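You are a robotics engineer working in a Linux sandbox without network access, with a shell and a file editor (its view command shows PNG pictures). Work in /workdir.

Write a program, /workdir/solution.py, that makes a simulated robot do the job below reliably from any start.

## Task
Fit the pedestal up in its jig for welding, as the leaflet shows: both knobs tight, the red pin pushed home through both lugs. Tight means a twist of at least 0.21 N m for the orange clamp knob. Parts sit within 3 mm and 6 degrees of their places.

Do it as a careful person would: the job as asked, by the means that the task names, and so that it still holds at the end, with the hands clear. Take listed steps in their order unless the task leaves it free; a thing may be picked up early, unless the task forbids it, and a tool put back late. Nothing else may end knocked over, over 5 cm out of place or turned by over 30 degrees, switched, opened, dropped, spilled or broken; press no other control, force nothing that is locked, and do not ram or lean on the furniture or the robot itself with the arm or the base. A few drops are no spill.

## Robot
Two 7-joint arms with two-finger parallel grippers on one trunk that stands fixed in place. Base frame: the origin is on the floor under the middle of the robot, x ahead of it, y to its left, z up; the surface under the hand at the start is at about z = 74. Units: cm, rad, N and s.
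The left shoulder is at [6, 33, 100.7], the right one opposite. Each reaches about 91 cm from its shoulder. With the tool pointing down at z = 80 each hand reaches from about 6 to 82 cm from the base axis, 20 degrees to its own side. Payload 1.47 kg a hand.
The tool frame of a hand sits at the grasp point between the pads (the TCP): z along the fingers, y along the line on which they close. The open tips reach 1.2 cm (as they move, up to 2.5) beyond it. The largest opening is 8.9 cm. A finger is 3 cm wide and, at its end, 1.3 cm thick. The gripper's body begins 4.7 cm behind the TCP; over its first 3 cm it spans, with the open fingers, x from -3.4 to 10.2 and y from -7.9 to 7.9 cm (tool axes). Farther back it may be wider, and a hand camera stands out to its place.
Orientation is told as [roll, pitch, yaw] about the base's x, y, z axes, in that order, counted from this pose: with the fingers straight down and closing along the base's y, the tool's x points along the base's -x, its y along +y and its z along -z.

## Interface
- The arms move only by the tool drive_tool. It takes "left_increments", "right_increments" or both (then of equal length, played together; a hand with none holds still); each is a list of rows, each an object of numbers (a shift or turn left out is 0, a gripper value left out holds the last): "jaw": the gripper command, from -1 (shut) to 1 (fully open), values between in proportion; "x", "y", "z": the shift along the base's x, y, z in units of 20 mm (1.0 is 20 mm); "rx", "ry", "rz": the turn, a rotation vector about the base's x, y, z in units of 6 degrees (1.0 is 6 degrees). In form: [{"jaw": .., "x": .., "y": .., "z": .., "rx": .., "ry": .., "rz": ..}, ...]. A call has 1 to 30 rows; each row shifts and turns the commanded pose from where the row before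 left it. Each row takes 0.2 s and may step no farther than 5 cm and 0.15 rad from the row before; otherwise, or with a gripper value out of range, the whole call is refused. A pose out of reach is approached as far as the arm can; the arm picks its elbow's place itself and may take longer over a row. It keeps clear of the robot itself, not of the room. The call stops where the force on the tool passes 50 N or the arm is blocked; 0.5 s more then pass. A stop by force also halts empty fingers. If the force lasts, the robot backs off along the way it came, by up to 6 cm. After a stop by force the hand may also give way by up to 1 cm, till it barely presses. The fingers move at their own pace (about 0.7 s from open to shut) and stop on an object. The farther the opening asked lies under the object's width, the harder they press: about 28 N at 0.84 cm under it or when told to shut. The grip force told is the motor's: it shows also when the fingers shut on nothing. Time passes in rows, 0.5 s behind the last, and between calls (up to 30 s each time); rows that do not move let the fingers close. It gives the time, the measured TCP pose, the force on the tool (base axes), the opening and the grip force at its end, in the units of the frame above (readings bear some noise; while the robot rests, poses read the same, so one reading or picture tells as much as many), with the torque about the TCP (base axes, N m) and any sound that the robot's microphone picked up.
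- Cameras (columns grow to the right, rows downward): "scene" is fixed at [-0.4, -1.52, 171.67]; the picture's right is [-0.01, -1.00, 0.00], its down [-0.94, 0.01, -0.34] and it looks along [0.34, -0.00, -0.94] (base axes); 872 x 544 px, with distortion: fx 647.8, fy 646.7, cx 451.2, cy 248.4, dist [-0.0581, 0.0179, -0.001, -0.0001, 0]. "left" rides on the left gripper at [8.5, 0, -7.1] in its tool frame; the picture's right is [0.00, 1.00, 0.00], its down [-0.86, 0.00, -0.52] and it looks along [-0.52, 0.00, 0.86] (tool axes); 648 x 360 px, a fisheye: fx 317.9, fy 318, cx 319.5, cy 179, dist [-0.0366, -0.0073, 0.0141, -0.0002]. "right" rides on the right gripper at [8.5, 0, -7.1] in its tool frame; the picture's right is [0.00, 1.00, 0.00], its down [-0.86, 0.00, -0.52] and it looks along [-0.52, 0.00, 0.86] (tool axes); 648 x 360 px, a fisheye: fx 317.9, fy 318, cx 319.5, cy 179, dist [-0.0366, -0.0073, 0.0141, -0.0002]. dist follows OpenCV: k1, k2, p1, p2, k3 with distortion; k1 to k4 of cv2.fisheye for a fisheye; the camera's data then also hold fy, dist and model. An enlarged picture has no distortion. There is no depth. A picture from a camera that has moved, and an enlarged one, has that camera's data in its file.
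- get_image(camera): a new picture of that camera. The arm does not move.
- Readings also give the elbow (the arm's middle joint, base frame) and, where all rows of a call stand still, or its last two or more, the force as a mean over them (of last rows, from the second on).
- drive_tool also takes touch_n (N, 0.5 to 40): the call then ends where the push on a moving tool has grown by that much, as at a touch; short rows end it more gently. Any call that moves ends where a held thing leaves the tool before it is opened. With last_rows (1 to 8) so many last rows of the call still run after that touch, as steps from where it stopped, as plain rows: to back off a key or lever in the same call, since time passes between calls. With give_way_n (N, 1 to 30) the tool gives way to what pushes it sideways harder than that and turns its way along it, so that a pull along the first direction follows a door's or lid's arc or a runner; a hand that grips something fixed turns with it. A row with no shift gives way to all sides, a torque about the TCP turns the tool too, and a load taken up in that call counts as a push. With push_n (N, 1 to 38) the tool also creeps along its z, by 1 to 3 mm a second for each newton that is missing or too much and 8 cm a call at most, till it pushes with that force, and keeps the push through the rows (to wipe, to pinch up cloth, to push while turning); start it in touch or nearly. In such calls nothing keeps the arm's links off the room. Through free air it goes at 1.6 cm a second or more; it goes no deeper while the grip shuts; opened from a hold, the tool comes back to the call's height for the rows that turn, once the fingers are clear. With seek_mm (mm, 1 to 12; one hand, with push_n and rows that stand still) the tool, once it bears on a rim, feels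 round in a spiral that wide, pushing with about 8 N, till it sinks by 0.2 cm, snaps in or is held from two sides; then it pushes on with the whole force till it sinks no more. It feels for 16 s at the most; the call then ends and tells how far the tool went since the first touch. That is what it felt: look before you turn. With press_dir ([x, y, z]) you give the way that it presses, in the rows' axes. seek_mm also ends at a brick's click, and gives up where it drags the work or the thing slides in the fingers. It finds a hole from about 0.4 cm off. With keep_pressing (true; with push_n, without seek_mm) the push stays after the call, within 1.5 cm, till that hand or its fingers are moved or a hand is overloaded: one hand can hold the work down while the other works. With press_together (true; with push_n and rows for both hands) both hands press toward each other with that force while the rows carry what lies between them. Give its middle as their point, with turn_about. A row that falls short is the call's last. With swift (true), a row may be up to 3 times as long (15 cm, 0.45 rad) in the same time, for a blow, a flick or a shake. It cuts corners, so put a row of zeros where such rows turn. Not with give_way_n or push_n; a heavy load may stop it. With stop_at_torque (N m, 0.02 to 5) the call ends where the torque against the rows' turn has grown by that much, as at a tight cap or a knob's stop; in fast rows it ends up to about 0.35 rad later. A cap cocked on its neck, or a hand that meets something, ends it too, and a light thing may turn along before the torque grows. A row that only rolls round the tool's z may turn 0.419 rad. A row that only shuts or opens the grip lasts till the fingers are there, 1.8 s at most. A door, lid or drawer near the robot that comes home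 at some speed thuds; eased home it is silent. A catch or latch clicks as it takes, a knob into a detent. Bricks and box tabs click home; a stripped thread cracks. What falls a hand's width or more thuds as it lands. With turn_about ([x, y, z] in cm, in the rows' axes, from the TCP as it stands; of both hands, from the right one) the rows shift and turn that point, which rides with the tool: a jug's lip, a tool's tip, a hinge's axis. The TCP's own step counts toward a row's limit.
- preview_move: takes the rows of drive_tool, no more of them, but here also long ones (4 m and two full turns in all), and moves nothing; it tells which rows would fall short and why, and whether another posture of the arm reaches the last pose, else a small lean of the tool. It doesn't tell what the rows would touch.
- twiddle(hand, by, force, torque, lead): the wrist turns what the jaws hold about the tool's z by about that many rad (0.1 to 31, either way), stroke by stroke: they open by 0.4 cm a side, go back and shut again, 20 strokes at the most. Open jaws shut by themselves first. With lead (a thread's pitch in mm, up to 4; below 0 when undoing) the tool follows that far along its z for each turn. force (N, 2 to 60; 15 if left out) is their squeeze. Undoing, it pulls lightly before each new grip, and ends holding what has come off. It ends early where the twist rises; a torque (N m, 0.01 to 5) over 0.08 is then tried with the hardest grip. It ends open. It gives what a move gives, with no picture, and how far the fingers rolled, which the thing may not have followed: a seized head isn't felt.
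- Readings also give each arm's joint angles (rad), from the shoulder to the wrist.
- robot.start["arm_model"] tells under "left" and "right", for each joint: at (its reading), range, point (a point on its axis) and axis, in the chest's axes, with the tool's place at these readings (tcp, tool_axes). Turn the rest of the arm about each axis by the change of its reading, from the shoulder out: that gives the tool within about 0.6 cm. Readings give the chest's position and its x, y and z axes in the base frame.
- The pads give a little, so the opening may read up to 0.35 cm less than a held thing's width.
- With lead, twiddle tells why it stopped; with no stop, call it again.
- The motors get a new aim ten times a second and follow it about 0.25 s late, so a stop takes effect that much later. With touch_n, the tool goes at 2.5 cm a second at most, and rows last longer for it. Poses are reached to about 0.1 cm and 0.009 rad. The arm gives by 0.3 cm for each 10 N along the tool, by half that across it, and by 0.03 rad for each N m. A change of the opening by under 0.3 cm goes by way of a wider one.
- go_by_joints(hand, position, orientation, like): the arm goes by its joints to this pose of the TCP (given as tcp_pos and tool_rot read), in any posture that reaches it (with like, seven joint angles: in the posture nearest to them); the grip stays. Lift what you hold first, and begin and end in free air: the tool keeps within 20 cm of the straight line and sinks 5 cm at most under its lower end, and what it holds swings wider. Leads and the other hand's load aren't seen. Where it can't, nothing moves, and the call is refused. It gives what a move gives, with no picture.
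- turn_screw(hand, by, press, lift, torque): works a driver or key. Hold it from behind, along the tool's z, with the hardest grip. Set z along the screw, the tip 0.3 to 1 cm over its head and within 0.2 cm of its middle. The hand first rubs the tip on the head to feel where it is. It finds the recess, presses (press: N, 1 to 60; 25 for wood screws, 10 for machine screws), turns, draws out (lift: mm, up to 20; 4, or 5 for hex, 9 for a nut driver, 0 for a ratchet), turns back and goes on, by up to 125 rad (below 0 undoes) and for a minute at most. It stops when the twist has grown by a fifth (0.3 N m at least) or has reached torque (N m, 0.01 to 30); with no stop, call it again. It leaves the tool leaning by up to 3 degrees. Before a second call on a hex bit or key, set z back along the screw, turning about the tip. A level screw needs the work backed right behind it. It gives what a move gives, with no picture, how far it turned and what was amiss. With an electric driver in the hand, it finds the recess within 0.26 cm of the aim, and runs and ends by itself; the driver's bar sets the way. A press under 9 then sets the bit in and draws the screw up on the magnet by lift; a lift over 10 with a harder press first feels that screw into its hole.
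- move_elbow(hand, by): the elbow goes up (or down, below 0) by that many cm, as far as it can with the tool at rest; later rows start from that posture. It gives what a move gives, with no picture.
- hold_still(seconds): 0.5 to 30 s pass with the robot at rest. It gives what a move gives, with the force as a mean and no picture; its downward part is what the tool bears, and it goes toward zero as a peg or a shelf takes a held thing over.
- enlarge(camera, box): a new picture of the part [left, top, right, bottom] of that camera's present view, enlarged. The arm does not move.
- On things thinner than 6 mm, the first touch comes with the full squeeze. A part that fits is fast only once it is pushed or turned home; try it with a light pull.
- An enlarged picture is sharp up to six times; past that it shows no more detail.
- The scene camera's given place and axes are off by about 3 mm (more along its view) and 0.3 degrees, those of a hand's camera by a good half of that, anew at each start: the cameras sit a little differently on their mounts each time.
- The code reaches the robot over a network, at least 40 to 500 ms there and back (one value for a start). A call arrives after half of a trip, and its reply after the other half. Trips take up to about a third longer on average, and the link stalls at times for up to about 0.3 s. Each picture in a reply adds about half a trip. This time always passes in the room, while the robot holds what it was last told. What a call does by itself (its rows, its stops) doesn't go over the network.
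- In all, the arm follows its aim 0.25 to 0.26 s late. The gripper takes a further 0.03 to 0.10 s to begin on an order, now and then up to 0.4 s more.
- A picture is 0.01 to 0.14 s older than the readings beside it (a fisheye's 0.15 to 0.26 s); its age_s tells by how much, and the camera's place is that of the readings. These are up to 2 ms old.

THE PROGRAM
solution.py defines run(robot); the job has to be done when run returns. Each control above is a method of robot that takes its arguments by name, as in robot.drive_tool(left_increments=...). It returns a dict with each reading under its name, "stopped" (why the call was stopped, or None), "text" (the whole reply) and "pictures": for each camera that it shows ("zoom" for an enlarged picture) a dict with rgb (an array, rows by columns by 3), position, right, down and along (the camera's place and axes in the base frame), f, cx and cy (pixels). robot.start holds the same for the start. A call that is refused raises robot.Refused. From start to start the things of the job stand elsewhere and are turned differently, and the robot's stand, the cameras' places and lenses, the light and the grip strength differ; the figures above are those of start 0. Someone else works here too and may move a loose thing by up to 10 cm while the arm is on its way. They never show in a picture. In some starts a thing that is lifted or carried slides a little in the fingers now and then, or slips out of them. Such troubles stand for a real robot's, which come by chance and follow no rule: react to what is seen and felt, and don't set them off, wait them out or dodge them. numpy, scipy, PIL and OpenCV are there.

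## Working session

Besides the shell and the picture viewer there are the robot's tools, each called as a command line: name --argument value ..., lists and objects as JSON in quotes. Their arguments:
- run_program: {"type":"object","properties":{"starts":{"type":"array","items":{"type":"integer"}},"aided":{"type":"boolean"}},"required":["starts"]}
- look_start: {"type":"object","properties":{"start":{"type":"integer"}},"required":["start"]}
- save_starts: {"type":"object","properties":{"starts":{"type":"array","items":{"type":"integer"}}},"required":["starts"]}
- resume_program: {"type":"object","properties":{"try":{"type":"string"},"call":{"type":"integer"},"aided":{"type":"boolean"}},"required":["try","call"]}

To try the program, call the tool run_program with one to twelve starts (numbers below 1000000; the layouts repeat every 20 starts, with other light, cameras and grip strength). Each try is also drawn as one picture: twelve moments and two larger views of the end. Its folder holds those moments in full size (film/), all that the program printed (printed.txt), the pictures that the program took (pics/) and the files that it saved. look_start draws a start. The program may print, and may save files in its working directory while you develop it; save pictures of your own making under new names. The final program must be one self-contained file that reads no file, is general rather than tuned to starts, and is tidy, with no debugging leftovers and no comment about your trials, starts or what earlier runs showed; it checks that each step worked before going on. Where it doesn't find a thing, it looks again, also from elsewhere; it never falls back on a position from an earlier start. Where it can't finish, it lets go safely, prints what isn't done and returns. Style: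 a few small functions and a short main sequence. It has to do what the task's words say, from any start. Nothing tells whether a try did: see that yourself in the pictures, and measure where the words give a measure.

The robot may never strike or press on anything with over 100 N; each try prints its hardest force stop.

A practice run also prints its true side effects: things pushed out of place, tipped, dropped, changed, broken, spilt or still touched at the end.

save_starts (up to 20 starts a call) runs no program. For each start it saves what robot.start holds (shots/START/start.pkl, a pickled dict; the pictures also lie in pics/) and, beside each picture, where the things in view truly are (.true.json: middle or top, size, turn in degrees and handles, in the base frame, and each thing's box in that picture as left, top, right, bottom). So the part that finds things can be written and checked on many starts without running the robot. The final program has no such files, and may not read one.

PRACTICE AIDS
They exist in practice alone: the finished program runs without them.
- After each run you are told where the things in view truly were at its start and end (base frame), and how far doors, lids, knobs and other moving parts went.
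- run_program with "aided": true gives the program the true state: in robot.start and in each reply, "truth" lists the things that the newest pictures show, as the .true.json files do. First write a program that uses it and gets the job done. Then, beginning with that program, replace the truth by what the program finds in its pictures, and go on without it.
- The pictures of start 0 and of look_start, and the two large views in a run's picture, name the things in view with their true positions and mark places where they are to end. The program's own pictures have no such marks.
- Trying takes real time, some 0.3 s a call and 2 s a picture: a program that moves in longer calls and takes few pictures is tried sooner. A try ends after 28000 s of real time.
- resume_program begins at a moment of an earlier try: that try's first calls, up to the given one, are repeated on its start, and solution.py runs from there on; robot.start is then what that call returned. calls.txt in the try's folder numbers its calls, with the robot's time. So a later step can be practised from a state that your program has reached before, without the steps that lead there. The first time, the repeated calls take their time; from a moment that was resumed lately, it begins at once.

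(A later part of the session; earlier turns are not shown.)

View /workdir/my/scenes_4.png

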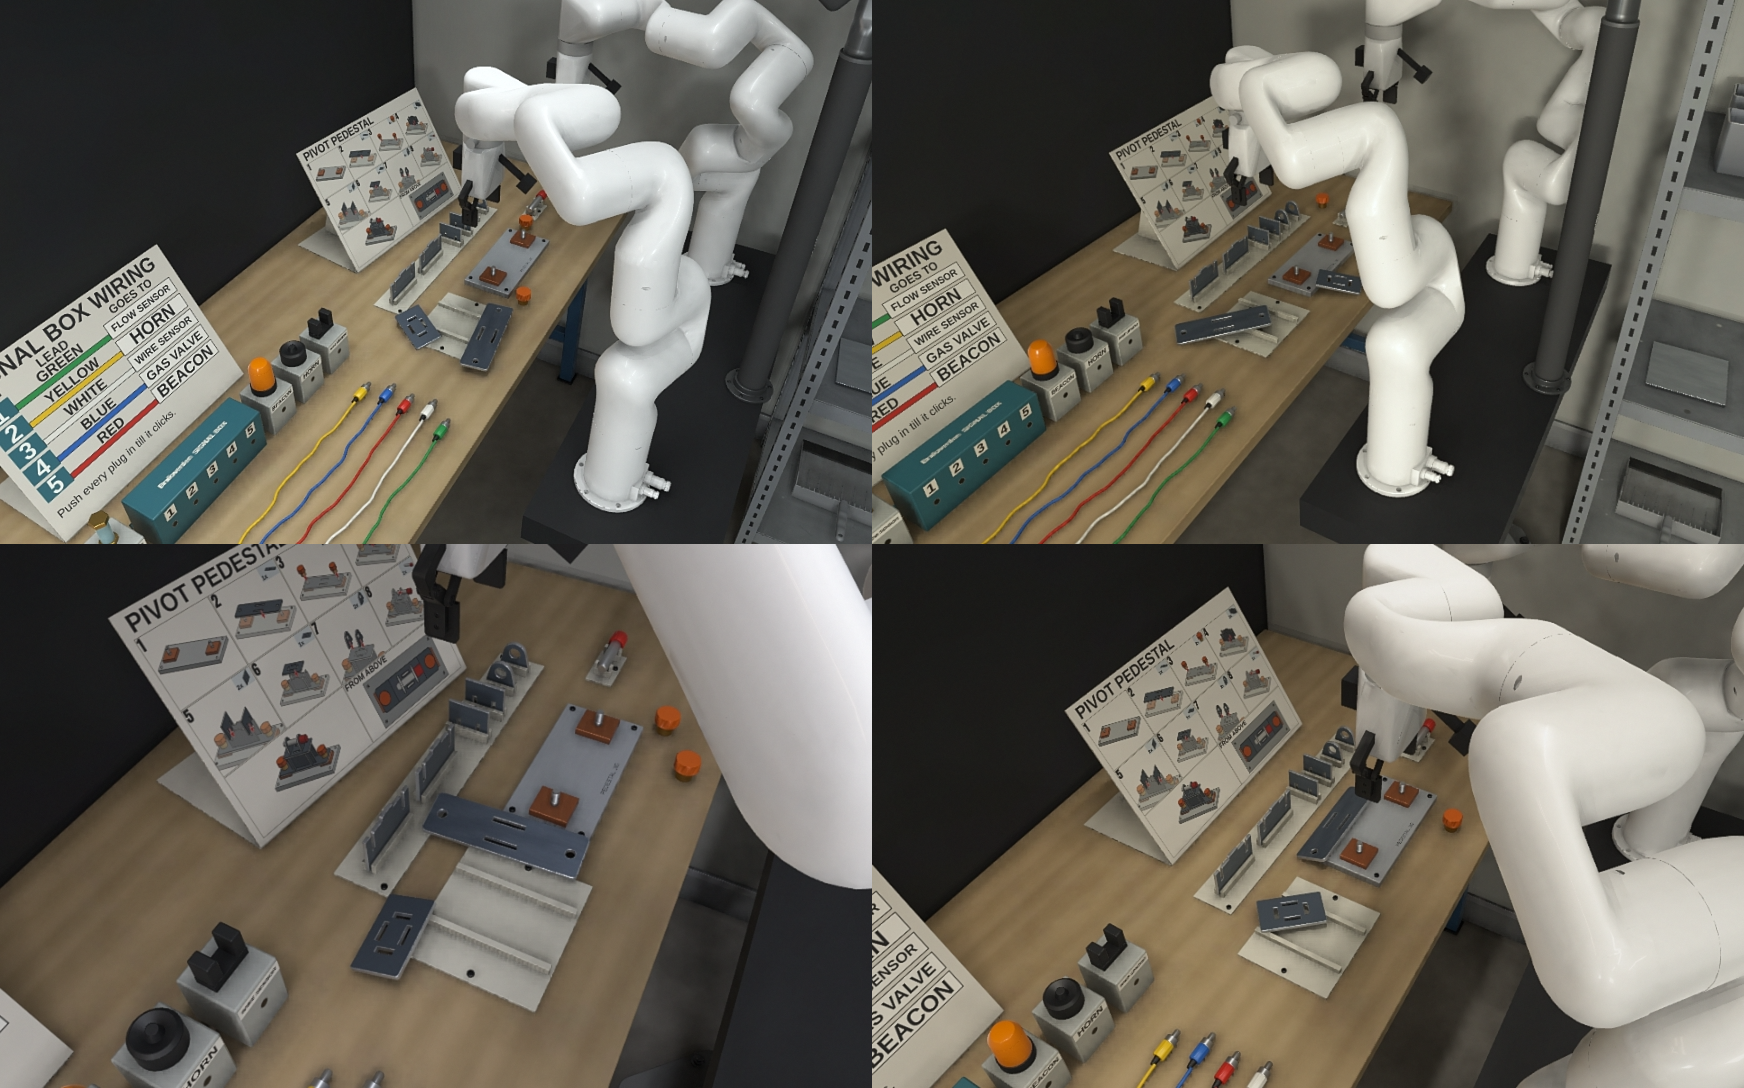

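View /workdir/my/scenes_8.png

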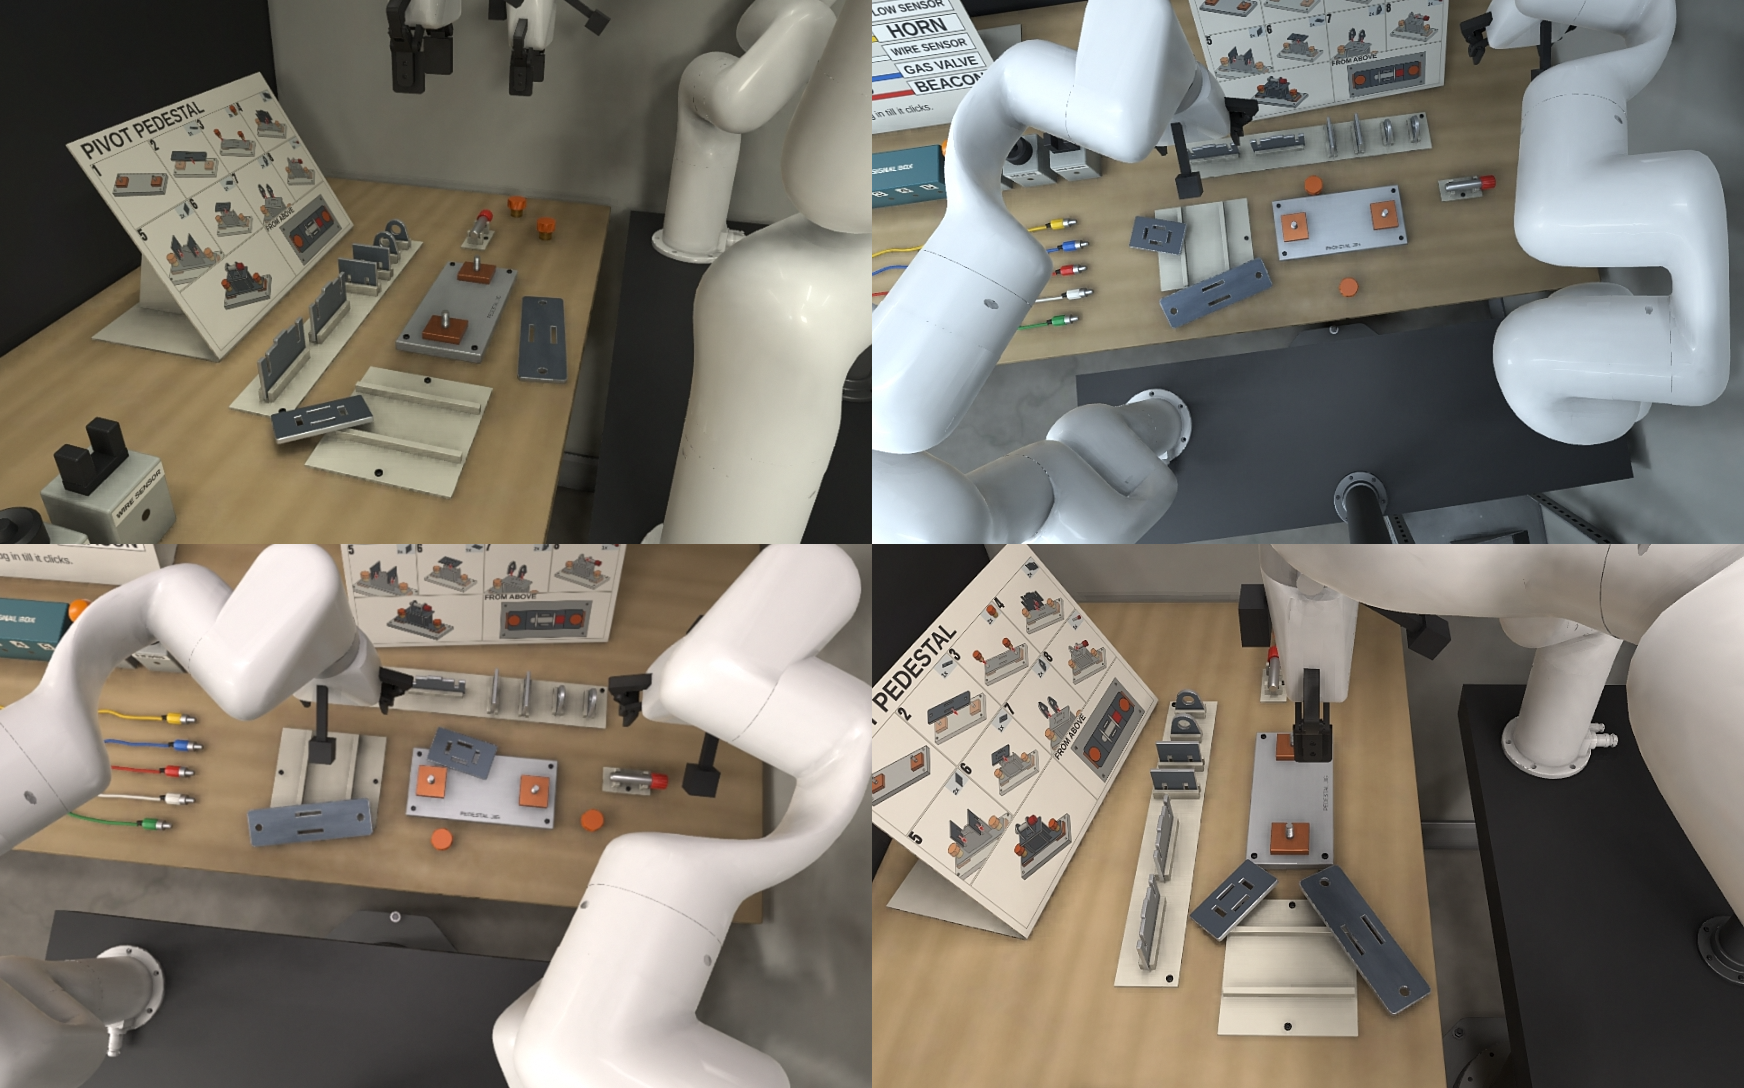

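View /workdir/my/scenes_12.png

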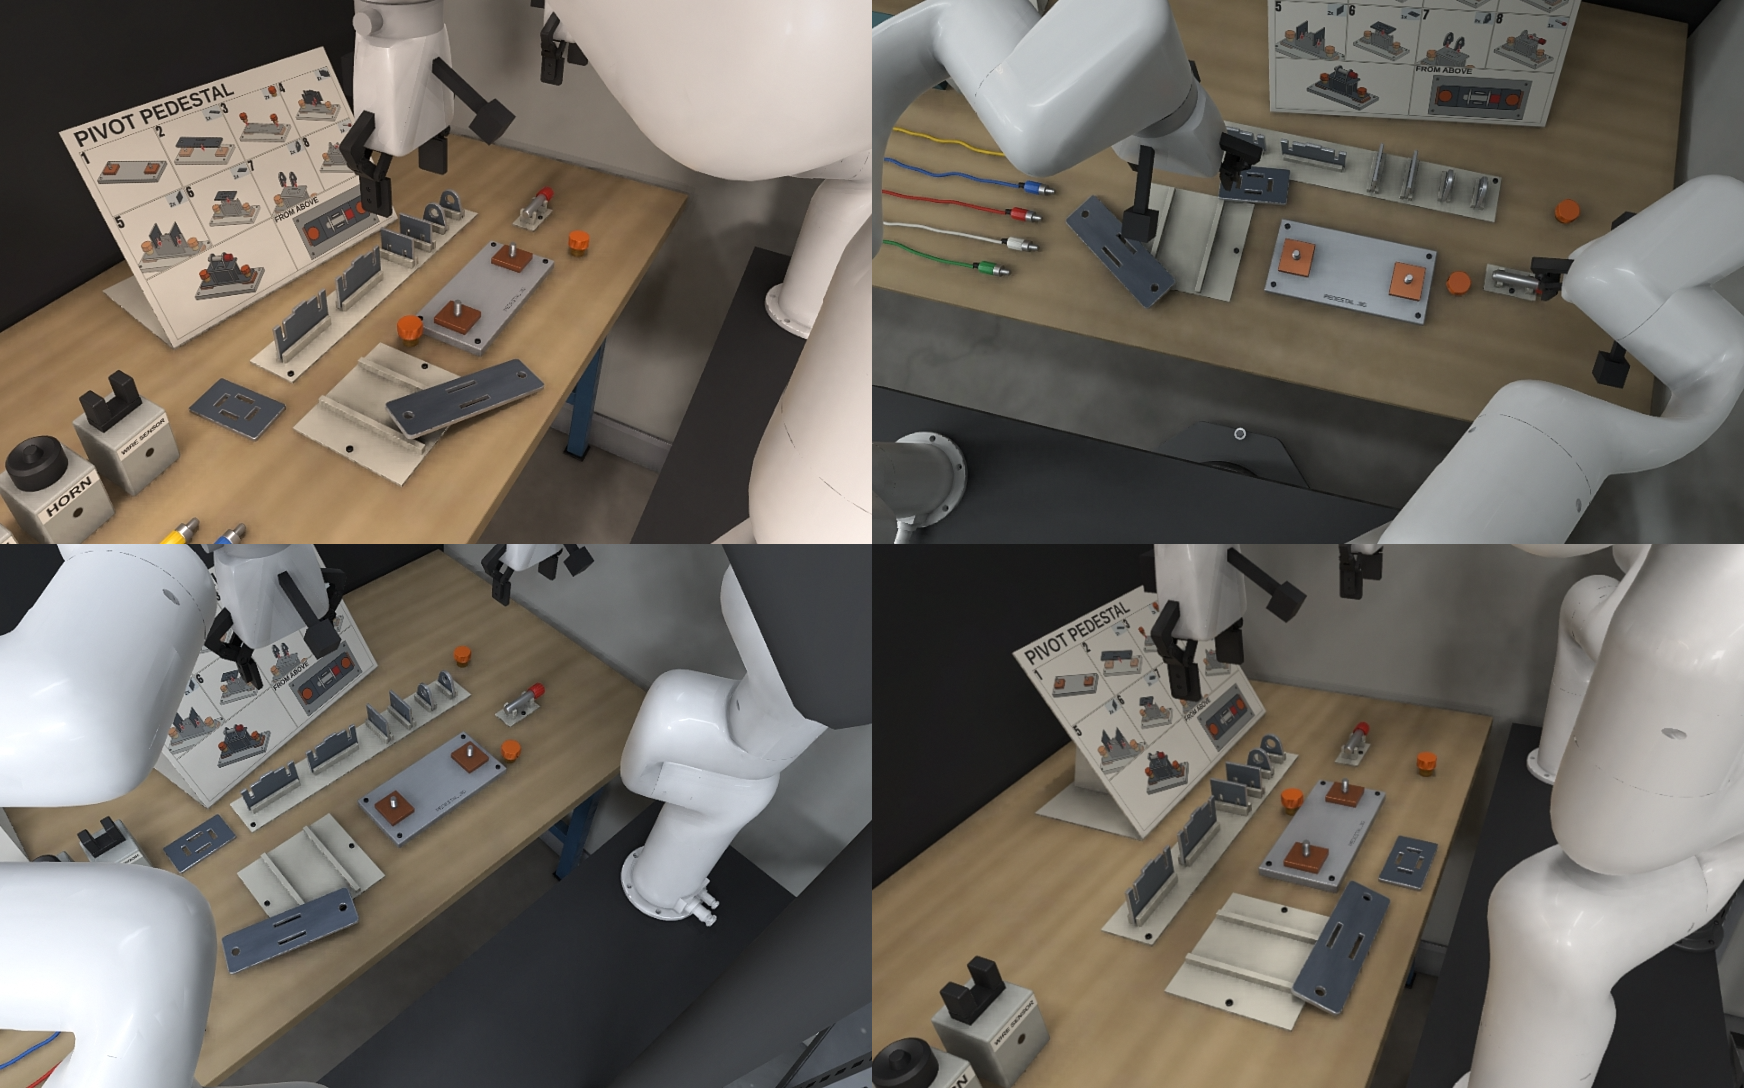

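View /workdir/my/scenes_16.png

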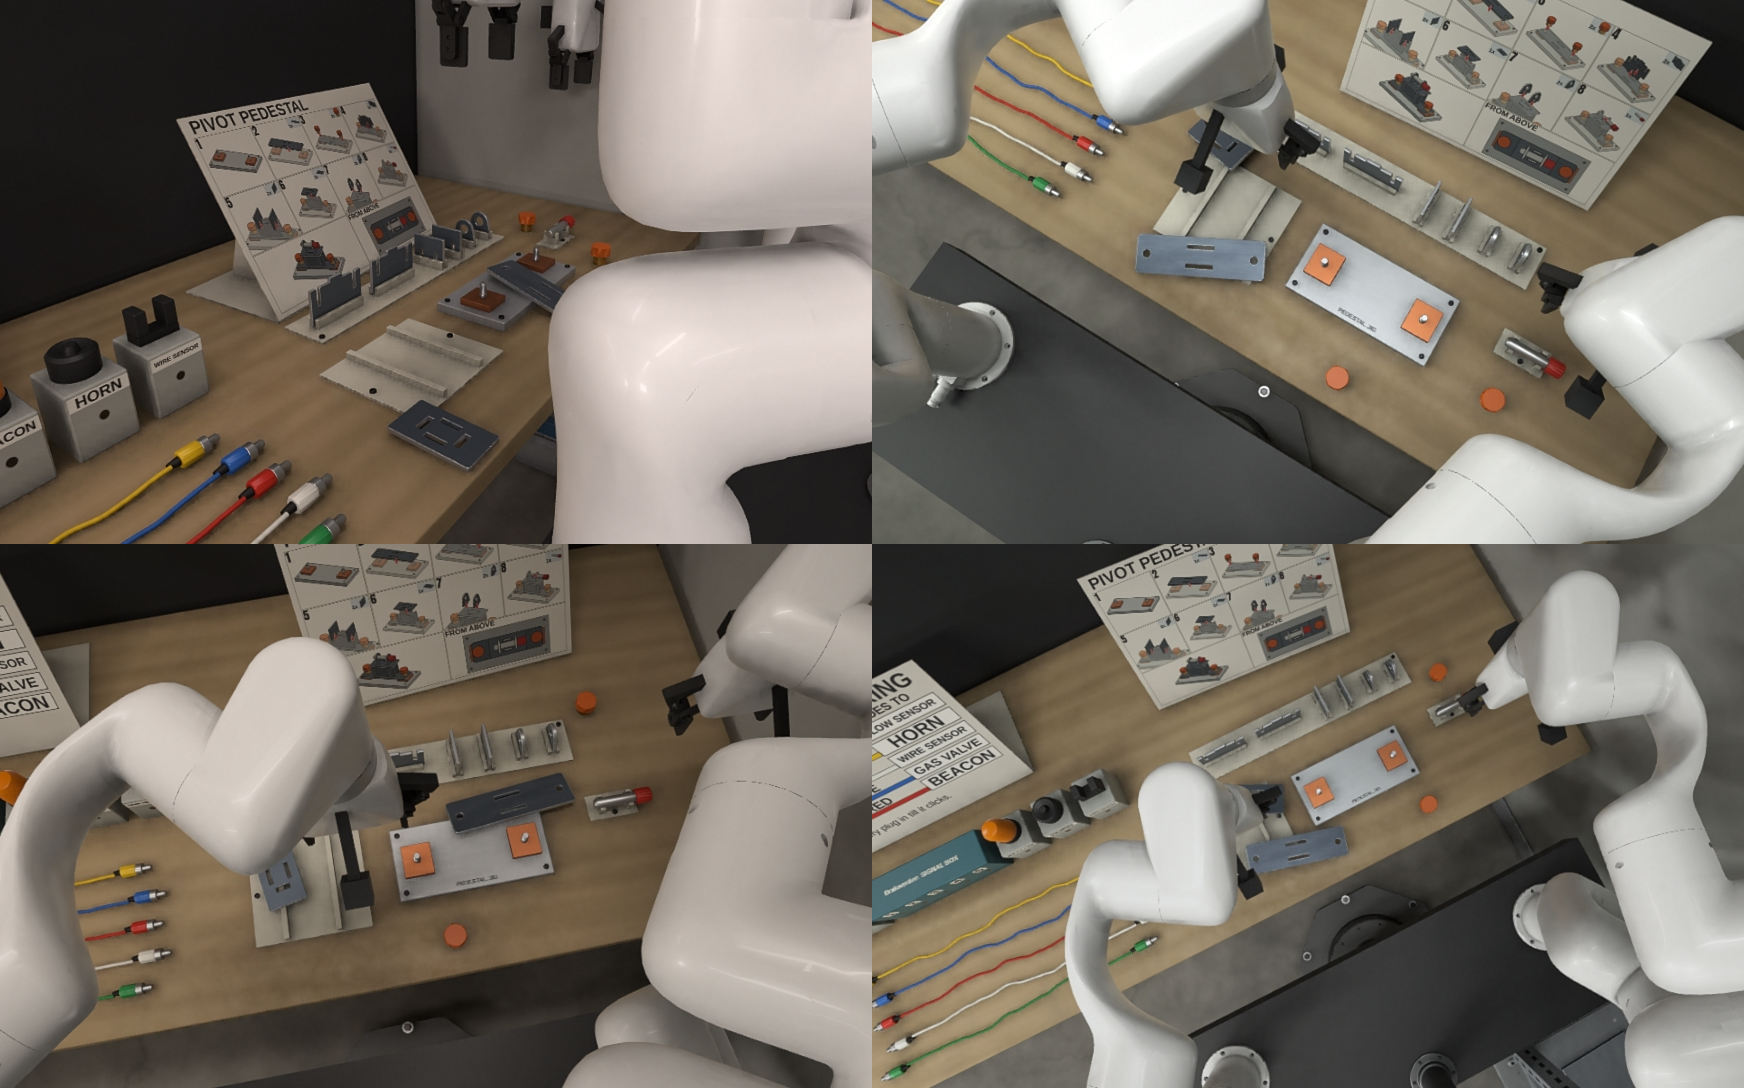

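```bash
cd /workdir; cat > solution.py <<'E'
import os,sys
def run(robot):
    print(os.getcwd(), os.listdir('.'), sys.version, dir(robot))
    print(robot.start.get('truth'))
    r=robot.enlarge(camera='scene',box=[0,110,345,325])
    print({k:v for k,v in r.items() if k!='pictures'})
    print({k:(v if k!='rgb' else v.shape) for k,v in r['pictures']['zoom'].items()})
    robot.enlarge(camera='scene',box=[10,170,190,280])
    robot.enlarge(camera='scene',box=[140,130,320,240])
    robot.enlarge(camera='scene',box=[50,230,230,340])
    robot.enlarge(camera='scene',box=[170,200,350,340])
    robot.enlarge(camera='scene',box=[130,300,300,400])
    robot.enlarge(camera='scene',box=[210,310,390,480])
    robot.enlarge(camera='scene',box=[310,260,430,370])
    robot.enlarge(camera='scene',box=[390,250,650,430])
    robot.enlarge(camera='scene',box=[450,255,590,345])
E
```

```text
(no output)
```

run_program --starts '[2]' --aided true

```text
start 2: the program ran to its end; ended at 2 s after 10 calls; force stops 0; side effects: none; picture: runs/002_start2/film.png
truly, at the start (base frame, cm): long foot plate middle [39.6, 5.6, 75.3], turned -15.0 degrees; short top plate middle [27.2, -6.8, 74.3], turned -86.0 degrees; long web middle [52.5, 8.0, 77.5], turned -90.0 degrees; cross rib middle [52.5, -13.5, 76.9], turned -90.0 degrees; eye lug middle [52.5, -24.0, 76.8], turned -90.0 degrees; long web middle [52.5, -4.0, 77.5], turned -90.0 degrees; cross rib middle [52.5, -18.5, 76.9], turned -90.0 degrees; eye lug middle [52.5, -29.0, 76.8], turned -90.0 degrees; red gauge pin middle [40.4, -37.0, 76.4], turned 0.0 degrees; orange clamp knob middle [21.9, -22.6, 75.6], turned 101.0 degrees; orange clamp knob middle [31.4, -42.1, 75.6], turned 156.0 degrees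; pedestal leaflet middle [71.3, -8.3, 87.3], turned -93.0 degrees
truly, at the end (base frame, cm): long foot plate middle [39.6, 5.6, 75.3], turned -15.0 degrees; short top plate middle [27.2, -6.8, 74.3], turned -86.0 degrees; long web middle [52.5, 8.0, 77.5], turned -90.0 degrees; cross rib middle [52.5, -13.5, 76.9], turned -90.0 degrees; eye lug middle [52.5, -24.0, 76.8], turned -90.0 degrees; long web middle [52.5, -4.0, 77.5], turned -90.0 degrees; cross rib middle [52.5, -18.5, 76.9], turned -90.0 degrees; eye lug middle [52.5, -29.0, 76.8], turned -90.0 degrees; red gauge pin middle [40.4, -37.0, 76.4], turned 0.0 degrees; orange clamp knob middle [21.9, -22.6, 75.6], turned 101.0 degrees; orange clamp knob middle [31.4, -42.1, 75.6], turned 156.0 degrees; pedestal leaflet middle [71.3, -8.3, 87.3], turned -93.0 degrees
 2.4, 8.8], 'yaw': 0.0, 'tilt': 90, 'foot_top_z': [75.1, 77.7]}, {'name': 'orange clamp knob', 'centre': [21.9, -22.6, 75.6], 'size': [3.2, 3.2, 3.2], 'yaw': 101.0, 'tilt': 0, 'foot_top_z': [74.0, 77.2]}, {'name': 'orange clamp knob', 'centre': [31.4, -42.1, 75.6], 'size': [3.2, 3.2, 3.2], 'yaw': 156.0, 'tilt': 0, 'foot_top_z': [74.0, 77.2]}, {'name': 'pedestal leaflet', 'centre': [71.3, -8.3, 87.3], 'size': [42.0, 19.3, 26.5], 'yaw': -93.0, 'tilt': 0, 'foot_top_z': [74.0, 100.5]}]
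{'stopped': None, 'text': '2.46 times; it has an f, cx and cy of its own', '2.46 times; it has an f, cx and cy of its own': '', 'truth': [{'name': 'long foot plate', 'centre': [39.6, 5.6, 75.3], 'size': [19.2, 5.8, 0.6], 'yaw': -15.0, 'tilt': 12, 'foot_top_z': [74.0, 76.7]}, {'name': 'short top plate', 'centre': [27.2, -6.8, 74.3], 'size': [10.0, 5.8, 0.6], 'yaw': -86.0, 'tilt': 0, 'foot_top_z': [74.0, 74.6]}, {'name': 'long web', 'centre': [52.5, 8.0, 77.5], 'size': [9.6, 0.5, 6.1], 'yaw': -90.0, 'tilt': 0, 'foot_top_z': [74.4, 80.5]}, {'name': 'cross rib', 'centre': [52.5, -13.5, 76.9], 'size': [0.5, 5.8, 5.0], 'yaw': -90.0, 'tilt': 0, 'foot_top_z': [74.4, 79.4]}, {'name': 'eye lug', 'centre': [52.5, -24.0, 76.8], 'size': [0.6, 4.4, 4.8], 'yaw': -90.0, 'tilt': 0, 'foot_top_z': [74.4, 79.3]}, {'name': 'long web', 'centre': [52.5, -4.0, 77.5], 'size': [9.6, 0.5, 6.1], 'yaw': -90.0, 'tilt': 0, 'foot_top_z': [74.4, 80.5]}, {'name': 'cross rib', 'centre': [52.5, -18.5, 76.9], 'size': [0.5, 5.8, 5.0], 'yaw': -90.0, 'tilt': 0, 'foot_top_z': [74.4, 79.4]}, {'name': 'eye lug', 'centre': [52.5, -29.0, 76.8], 'size': [0.6, 4.4, 4.8], 'yaw': -90.0, 'tilt': 0, 'foot_top_z': [74.4, 79.3]}, {'name': 'red gauge pin', 'centre': [40.4, -37.0, 76.4], 'size': [2.4, 2.4, 8.8], 'yaw': 0.0, 'tilt': 90, 'foot_top_z': [75.1, 77.7]}, {'name': 'orange clamp knob', 'centre': [21.9, -22.6, 75.6], 'size': [3.2, 3.2, 3.2], 'yaw': 101.0, 'tilt': 0, 'foot_top_z': [74.0, 77.2]}, {'name': 'orange clamp knob', 'centre': [31.4, -42.1, 75.6], 'size': [3.2, 3.2, 3.2], 'yaw': 156.0, 'tilt': 0, 'foot_top_z': [74.0, 77.2]}, {'name': 'pedestal leaflet', 'centre': [71.3, -8.3, 87.3], 'size': [42.0, 19.3, 26.5], 'yaw': -93.0, 'tilt': 0, 'foot_top_z': [74.0, 100.5]}]}
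{'position': array([ 20.43,  62.85, 108.41]), 'right': array([-0.9671, -0.2544,  0.    ]), 'down': array([-0.0635,  0.2413, -0.9684]), 'along': array([ 0.2464, -0.9365, -0.2495]), 'f': 1797.4, 'cx': 1133.4, 'cy': 349.4, 'age_s': 0.026, 'rgb': (545, 872, 3)}
```

```bash
cd /workdir; ls -R runs/002_start2; head -c 1500 runs/002_start2/printed.txt; cat runs/002_start2/calls.txt
```

```text
runs/002_start2:
calls.txt
film
film.png
pics
printed.txt
solution.py

runs/002_start2/film:
00_0s.png
01_0s.png
02_0s.png
03_0s.png
04_0s.png
05_0s.png
06_2s.png
07_2s.png
08_2s.png
09_2s.png
10_2s.png
11_2s.png

runs/002_start2/pics:
000_left.json
000_left.png
000_right.json
000_right.png
000_scene.json
000_scene.png
001_zoom.json
001_zoom.png
002_zoom.json
002_zoom.png
003_zoom.json
003_zoom.png
004_zoom.json
004_zoom.png
005_zoom.json
005_zoom.png
006_zoom.json
006_zoom.png
007_zoom.json
007_zoom.png
008_zoom.json
008_zoom.png
009_zoom.json
009_zoom.png
010_zoom.json
010_zoom.png
/workdir/runs/002_start2 ['.link', 'solution.py', 'printed.txt', 'pics'] 3.13.15 (main, Aug  5 2026, 12:25:43) [GCC 15.3.0] ['Refused', '__class__', '__delattr__', '__dict__', '__dir__', '__doc__', '__eq__', '__firstlineno__', '__format__', '__ge__', '__getattr__', '__getattribute__', '__getstate__', '__gt__', '__hash__', '__init__', '__init_subclass__', '__le__', '__lt__', '__module__', '__ne__', '__new__', '__reduce__', '__reduce_ex__', '__repr__', '__setattr__', '__sizeof__', '__static_attributes__', '__str__', '__subclasshook__', '__weakref__', '_answer', '_n', 'start']
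[{'name': 'long foot plate', 'centre': [39.6, 5.6, 75.3], 'size': [19.2, 5.8, 0.6], 'yaw': -15.0, 'tilt': 12, 'foot_top_z': [74.0, 76.7]}, {'name': 'short top plate', 'centre': [27.2, -6.8, 74.3], 'size': [10.0, 5.8, 0.6], 'yaw': -86.0, 'tilt': 0, 'foot_top_z': [74.0, 74.6]}, {'name': 'long web', 'centre': [52.5, 8.0, 77.5], 'size': [9.6, 0.5, 6.1], 'yaw': -90.0, 'tilt': 0, 'foot_top_z': [74.4, 80.5]}, {'name': 'cross rib', 'centre': [52.5, -13.5, 76.9], 'size': [0.5, 5.8, 5.0], 'yaw': -90.0, 'tilt': 0, 'foot_top_z': [74.4, 79.4]}, {'name': 'eye lug', 'centre': [52.5, -24.0, 76.8], 'size': [0.6, 4.4, 4.8], 'yaw': -90.0, 'tilt': 0, 'foot_top_z': [74.4, 79.3]}, {'name': 'long web', 'centre': [52.5, -4.0, 77.5], 'size': [9.6, 0.5, 6.1], 'yaw': -90.0, 'tilt': 0, 'foot_top_z': [74.4, 80.5]}, {'name': 'cross rib', 'centre': [52.5, -18.5, 76.9], 'size': [0.5, 5.8, 5.0], 'yaw': -90.0, 'tilt': 0, 'foot_top_z': [74.1 0.1 s enlarge
2 0.4 s enlarge
3 0.6 s enlarge
4 0.8 s enlarge
5 1.0 s enlarge
6 1.2 s enlarge
7 1.4 s enlarge
8 1.7 s enlarge
9 1.9 s enlarge
10 2.1 s enlarge
```

View /workdir/runs/002_start2/pics/001_zoom.png

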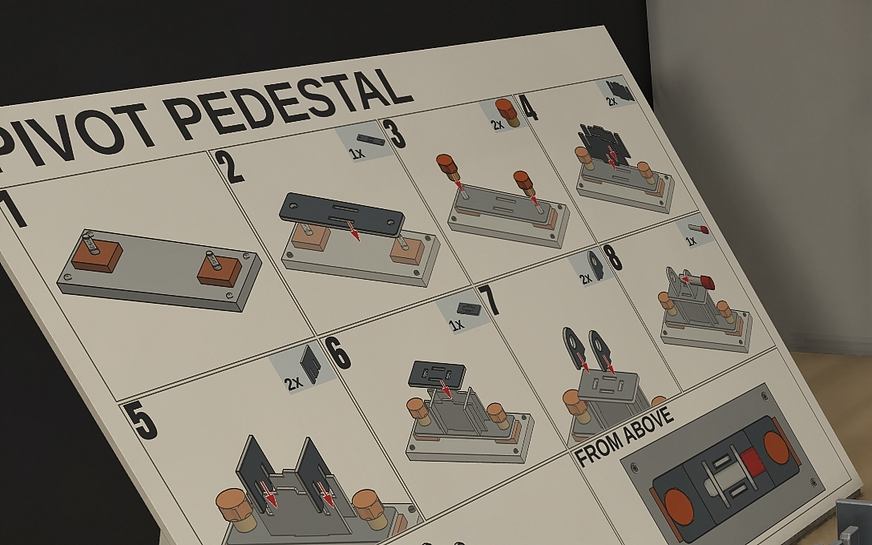

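View /workdir/runs/002_start2/pics/003_zoom.png

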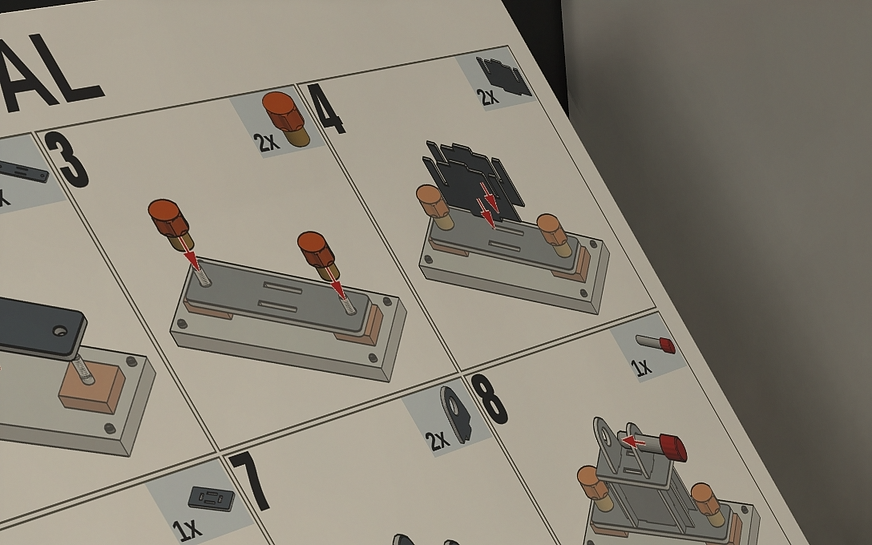

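View /workdir/runs/002_start2/pics/007_zoom.png

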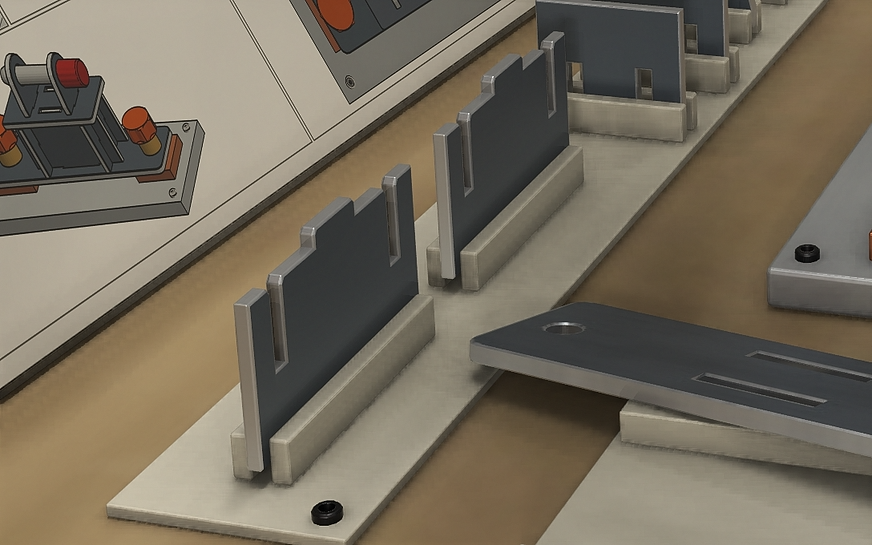

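View /workdir/runs/002_start2/pics/008_zoom.png

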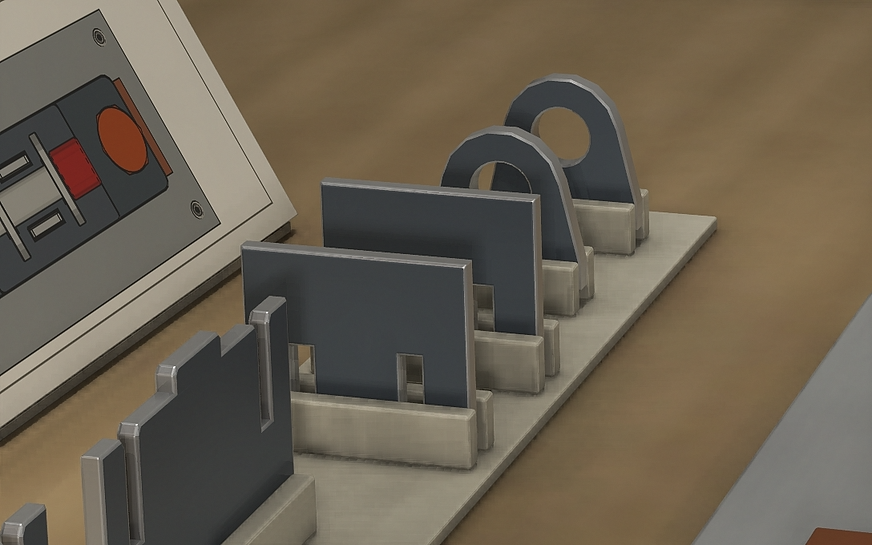

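View /workdir/runs/002_start2/pics/009_zoom.png

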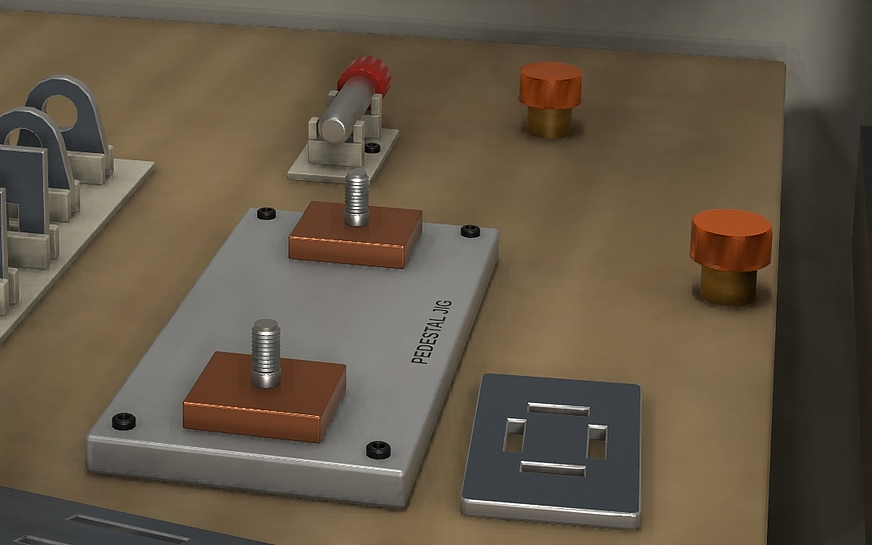

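View /workdir/runs/002_start2/pics/010_zoom.png

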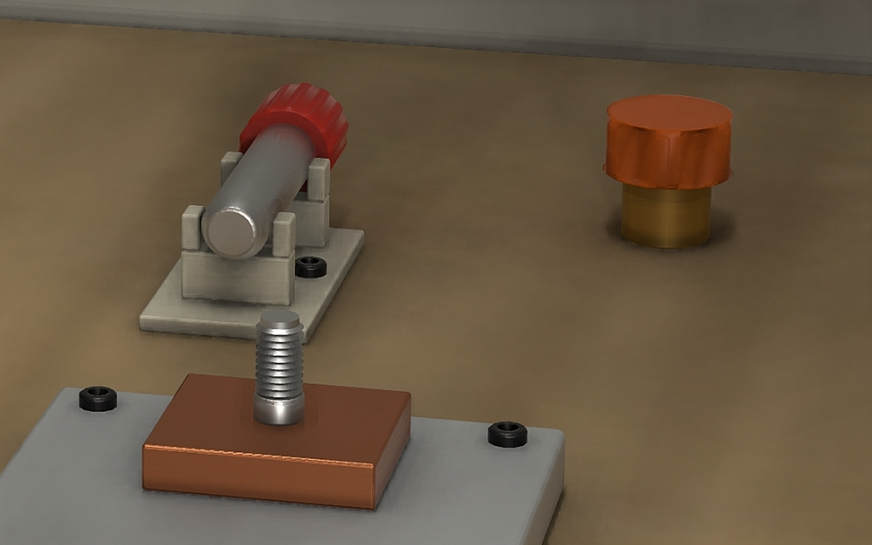

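View /workdir/runs/002_start2/film.png

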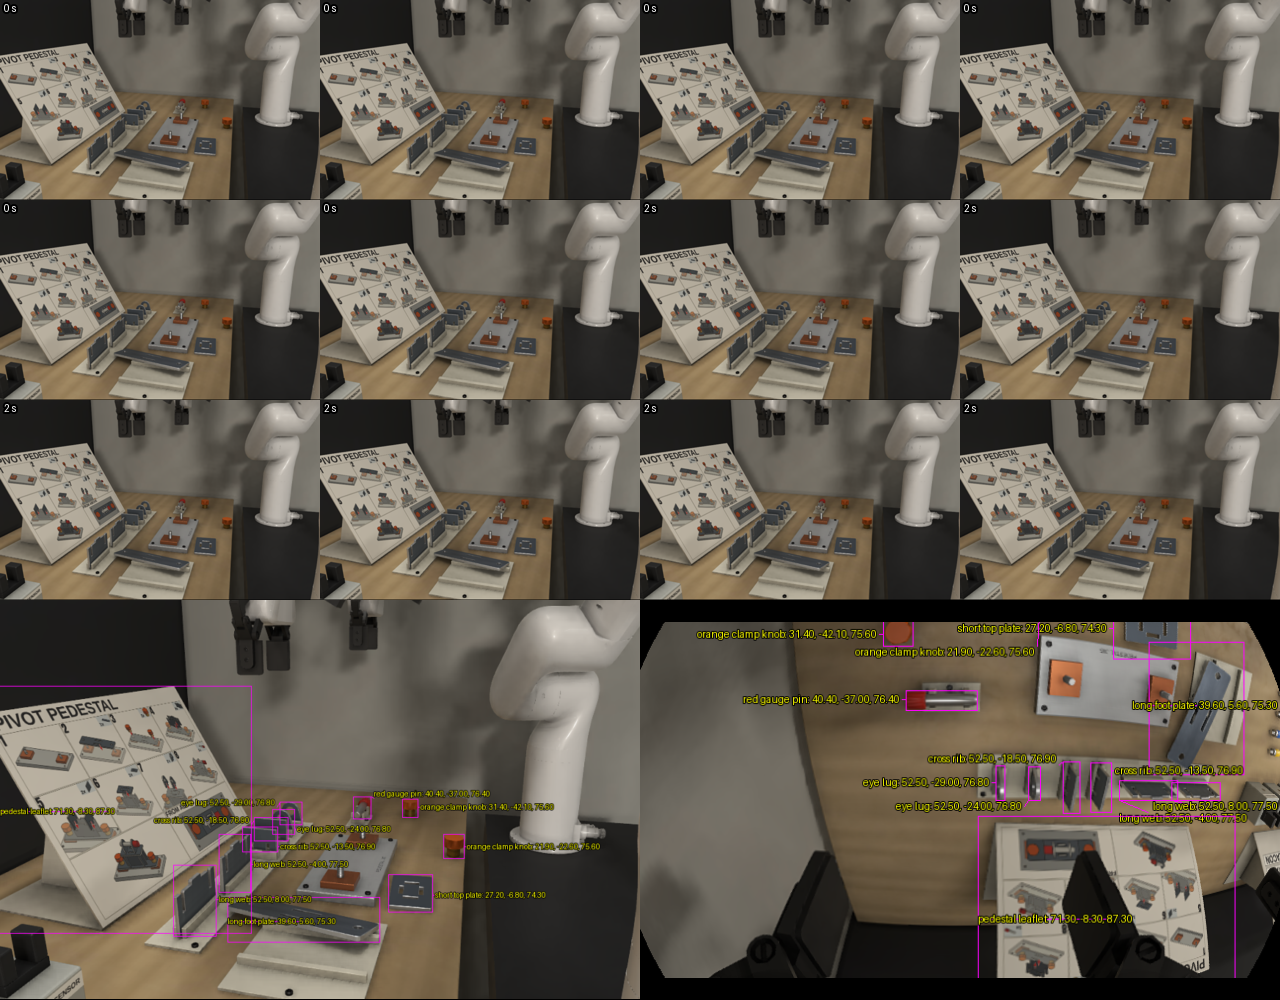

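```bash
cd /workdir; cat > dev.py <<'E'
import time, json, numpy as np
from scipy.spatial.transform import Rotation as Rot
R0=np.diag([-1.,1,-1])
def rpy(r,p,y): return Rot.from_euler('xyz',[r,p,y]).as_matrix()@R0
def to_rpy(R): return Rot.from_matrix(R@R0).as_euler('xyz')
class Bot:
    def __init__(s,robot):
        s.r=robot; s.s=dict(robot.start)
    def call(s,name,quiet=False,**k):
        t=time.time(); r=getattr(s.r,name)(**k)
        s.s.update({a:b for a,b in r.items() if a!='pictures'})
        if not quiet: print(name,'%.1fs'%(time.time()-t),list(r.get('pictures',{})),r['text'].replace('\n',' | ')[:900],flush=True)
        return r
    def pose(s,h): return np.array(s.s[h+'_tcp_pos']),rpy(*s.s[h+'_tool_rot'])
    def move(s,h,p,R,jaw=None,step=4,rstep=.13,quiet=False,**k):
        p0,Ra=s.pose(h); d=np.array(p)-p0; w=Rot.from_matrix(R@Ra.T).as_rotvec()
        n=max(1,int(np.ceil(max(np.linalg.norm(d)/step,np.linalg.norm(w)/rstep))))
        row=dict(zip(['x','y','z','rx','ry','rz'],map(float,np.r_[d/2,np.degrees(w)/6]/n)))
        if jaw is not None: row['jaw']=jaw
        while n>0:
            r=s.call('drive_tool',quiet=quiet,**{h+'_increments':[row]*min(n,30)},**k); n-=30
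            if r['stopped']: break
        return r
E
cat > solution.py <<'E'
import sys; sys.path.insert(0,'/workdir')
from dev import *
def run(robot):
    b=Bot(robot)
    b.move('left',[40,25,110],rpy(0,0,0))
    b.move('right',[35,-20,110],rpy(0,0,0))
    b.call('get_image',camera='right')
    b.move('right',[35,-20,110],rpy(0,0,0))
    b.move('right',[35,-20,110],rpy(0,0,0))
    b.move('right',[33,-15,110],rpy(0,0.4,0))
    b.call('get_image',camera='right')
    r=b.call('enlarge',camera='right',box=[0,0,648,360])
    print({k:(v if k!='rgb' else v.shape) for k,v in r['pictures']['zoom'].items()})
    r=b.call('enlarge',camera='right',box=[160,0,488,260])
    print({k:(v if k!='rgb' else v.shape) for k,v in r['pictures']['zoom'].items()})
    r=b.call('enlarge',camera='right',box=[400,0,640,200])
    print({k:(v if k!='rgb' else v.shape) for k,v in r['pictures']['zoom'].items()})
    b.call('preview_move',right_increments=[dict(rz=-15)])
    b.call('preview_move',right_increments=[dict(rz=15)])
    b.call('go_by_joints',hand='right',position=[38,-12,92],orientation=[0,0,1.57])
    b.call('get_image',camera='right')
    b.call('enlarge',camera='right',box=[160,0,488,260])
    for j in (0.5,0,-.5,-.8,-1):
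        b.call('drive_tool',right_increments=[dict(jaw=j)])
        b.call('get_image',camera='right')
        b.call('enlarge',camera='scene',box=[330,70,490,230])
    b.call('hold_still',seconds=1)
E
```

```text
(no output)
```

run_program --starts '[2]'

```text
start 2: the program ran to its end; ended at 21 s after 31 calls; force stops 0; side effects: none; picture: runs/003_start2/film.png
truly, at the start (base frame, cm): long foot plate middle [39.6, 5.6, 75.3], turned -15.0 degrees; short top plate middle [27.2, -6.8, 74.3], turned -86.0 degrees; long web middle [52.5, 8.0, 77.5], turned -90.0 degrees; cross rib middle [52.5, -13.5, 76.9], turned -90.0 degrees; eye lug middle [52.5, -24.0, 76.8], turned -90.0 degrees; long web middle [52.5, -4.0, 77.5], turned -90.0 degrees; cross rib middle [52.5, -18.5, 76.9], turned -90.0 degrees; eye lug middle [52.5, -29.0, 76.8], turned -90.0 degrees; red gauge pin middle [40.4, -37.0, 76.4], turned 0.0 degrees; orange clamp knob middle [21.9, -22.6, 75.6], turned 101.0 degrees; orange clamp knob middle [31.4, -42.1, 75.6], turned 156.0 degrees; pedestal leaflet middle [71.3, -8.3, 87.3], turned -93.0 degrees
truly, at the end (base frame, cm): long foot plate middle [39.6, 5.6, 75.3], turned -15.0 degrees; short top plate middle [27.2, -6.8, 74.3], turned -86.0 degrees; long web middle [52.5, 8.0, 77.5], turned -90.0 degrees; cross rib middle [52.5, -13.5, 76.9], turned -90.0 degrees; eye lug middle [52.5, -24.0, 76.8], turned -90.0 degrees; long web middle [52.5, -4.0, 77.5], turned -90.0 degrees; cross rib middle [52.5, -18.5, 76.9], turned -90.0 degrees; eye lug middle [52.5, -29.0, 76.8], turned -90.0 degrees; red gauge pin middle [40.4, -37.0, 76.4], turned 0.0 degrees; orange clamp knob middle [21.9, -22.6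, 75.6], turned 101.0 degrees; orange clamp knob middle [31.4, -42.1, 75.6], turned 156.0 degrees; pedestal leaflet middle [71.3, -8.3, 87.3], turned -93.0 degrees; blue plug middle [39.3, 35.1, 74.8], turned 0.0 degrees; red plug middle [34.9, 35.7, 74.8], turned 0.0 degrees; yellow plug middle [43.7, 37.1, 74.8], turned 0.0 degrees; white plug middle [30.5, 34.8, 74.8], turned 0.0 degrees
, -0.438, -0.115, 2.08, -0.049, 1.496, -2.862] | left_elbow: [-1.03, 36.47, 129.44] | right_tcp_pos: [38.01, -11.98, 91.95] | right_tool_rot: [0.0, -0.002, 1.566] | right_force: [-0.4, 0.1, 0.0] | right_mean force: [0.0, 0.24, -0.26] | right_ft_torque: [0.01, 0.05, 0.03] | right_width: 0.81 | right_grasp_force: 0.1 | right_joint angles: [-0.04, -0.281, 0.597, 2.424, 0.192, 0.958, 2.002] | right_elbow: [2.04, -29.86, 130.2] | right joints allow a turn about the tool's z of: [1.745, -5.236] | chest position: [-0.0, 0.01, 100.71] | chest axes: [[1.0, 0.0, 0.0], [0.0, 1.0, 0.0], [0.0, 0.0, 1.0]]
get_image 1.8s ['right'] taken
enlarge 2.0s ['zoom'] 3.39 times; it has an f, cx and cy of its own
drive_tool 0.8s [] t: 18.7 | left_tcp_pos: [39.87, 25.09, 109.93] | left_tool_rot: [0.0, 0.0, 0.0] | left_force: [0.4, 0.2, -0.4] | left_mean force: [0.13, -0.18, -0.08] | left_ft_torque: [-0.03, -0.01, -0.02] | left_width: 8.87 | left_grasp_force: 0.0 | left_joint angles: [0.38, -0.438, -0.115, 2.08, -0.049, 1.496, -2.862] | left_elbow: [-1.03, 36.47, 129.44] | right_tcp_pos: [38.01, -11.98, 91.95] | right_tool_rot: [0.0, -0.002, 1.566] | right_force: [-0.1, -0.1, -0.4] | right_mean force: [0.05, 0.13, -0.11] | right_ft_torque: [0.03, -0.01, -0.02] | right_width: 0.01 | right_grasp_force: 19.8 | right_joint angles: [-0.042, -0.281, 0.597, 2.424, 0.192, 0.958, 2.002] | right_elbow: [2.04, -29.86, 130.2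] | right joints allow a turn about the tool's z of: [1.745, -5.236] | chest position: [-0.0, 0.01, 100.71] | chest axes: [[1.0, 0.0, 0.0], [0.0, 1.0, 0.0], [0.0, 0.0, 1.0]]
get_image 1.9s ['right'] taken
enlarge 1.6s ['zoom'] 3.39 times; it has an f, cx and cy of its own
hold_still 1.1s [] t: 20.8 | left_tcp_pos: [39.87, 25.09, 109.93] | left_tool_rot: [0.0, 0.0, 0.0] | left_force: [0.1, -0.1, -1.2] | left_mean force: [-0.05, 0.04, -0.16] | left_ft_torque: [-0.01, -0.02, 0.02] | left_width: 8.87 | left_grasp_force: 0.0 | left_joint angles: [0.38, -0.438, -0.115, 2.08, -0.049, 1.496, -2.862] | left_elbow: [-1.03, 36.47, 129.44] | right_tcp_pos: [38.01, -11.98, 91.95] | right_tool_rot: [0.0, -0.002, 1.566] | right_force: [0.6, -0.1, 0.0] | right_mean force: [-0.03, -0.06, -0.09] | right_ft_torque: [-0.02, 0.02, -0.02] | right_width: 0.01 | right_grasp_force: 19.8 | right_joint angles: [-0.042, -0.281, 0.597, 2.424, 0.192, 0.958, 2.002] | right_elbow: [2.04, -29.86, 130.2] | chest position: [-0.0, 0.01, 100.71] | chest axes: [[1.0, 0.0, 0.0], [0.0, 1.0, 0.0], [0.0, 0.0, 1.0]]
```

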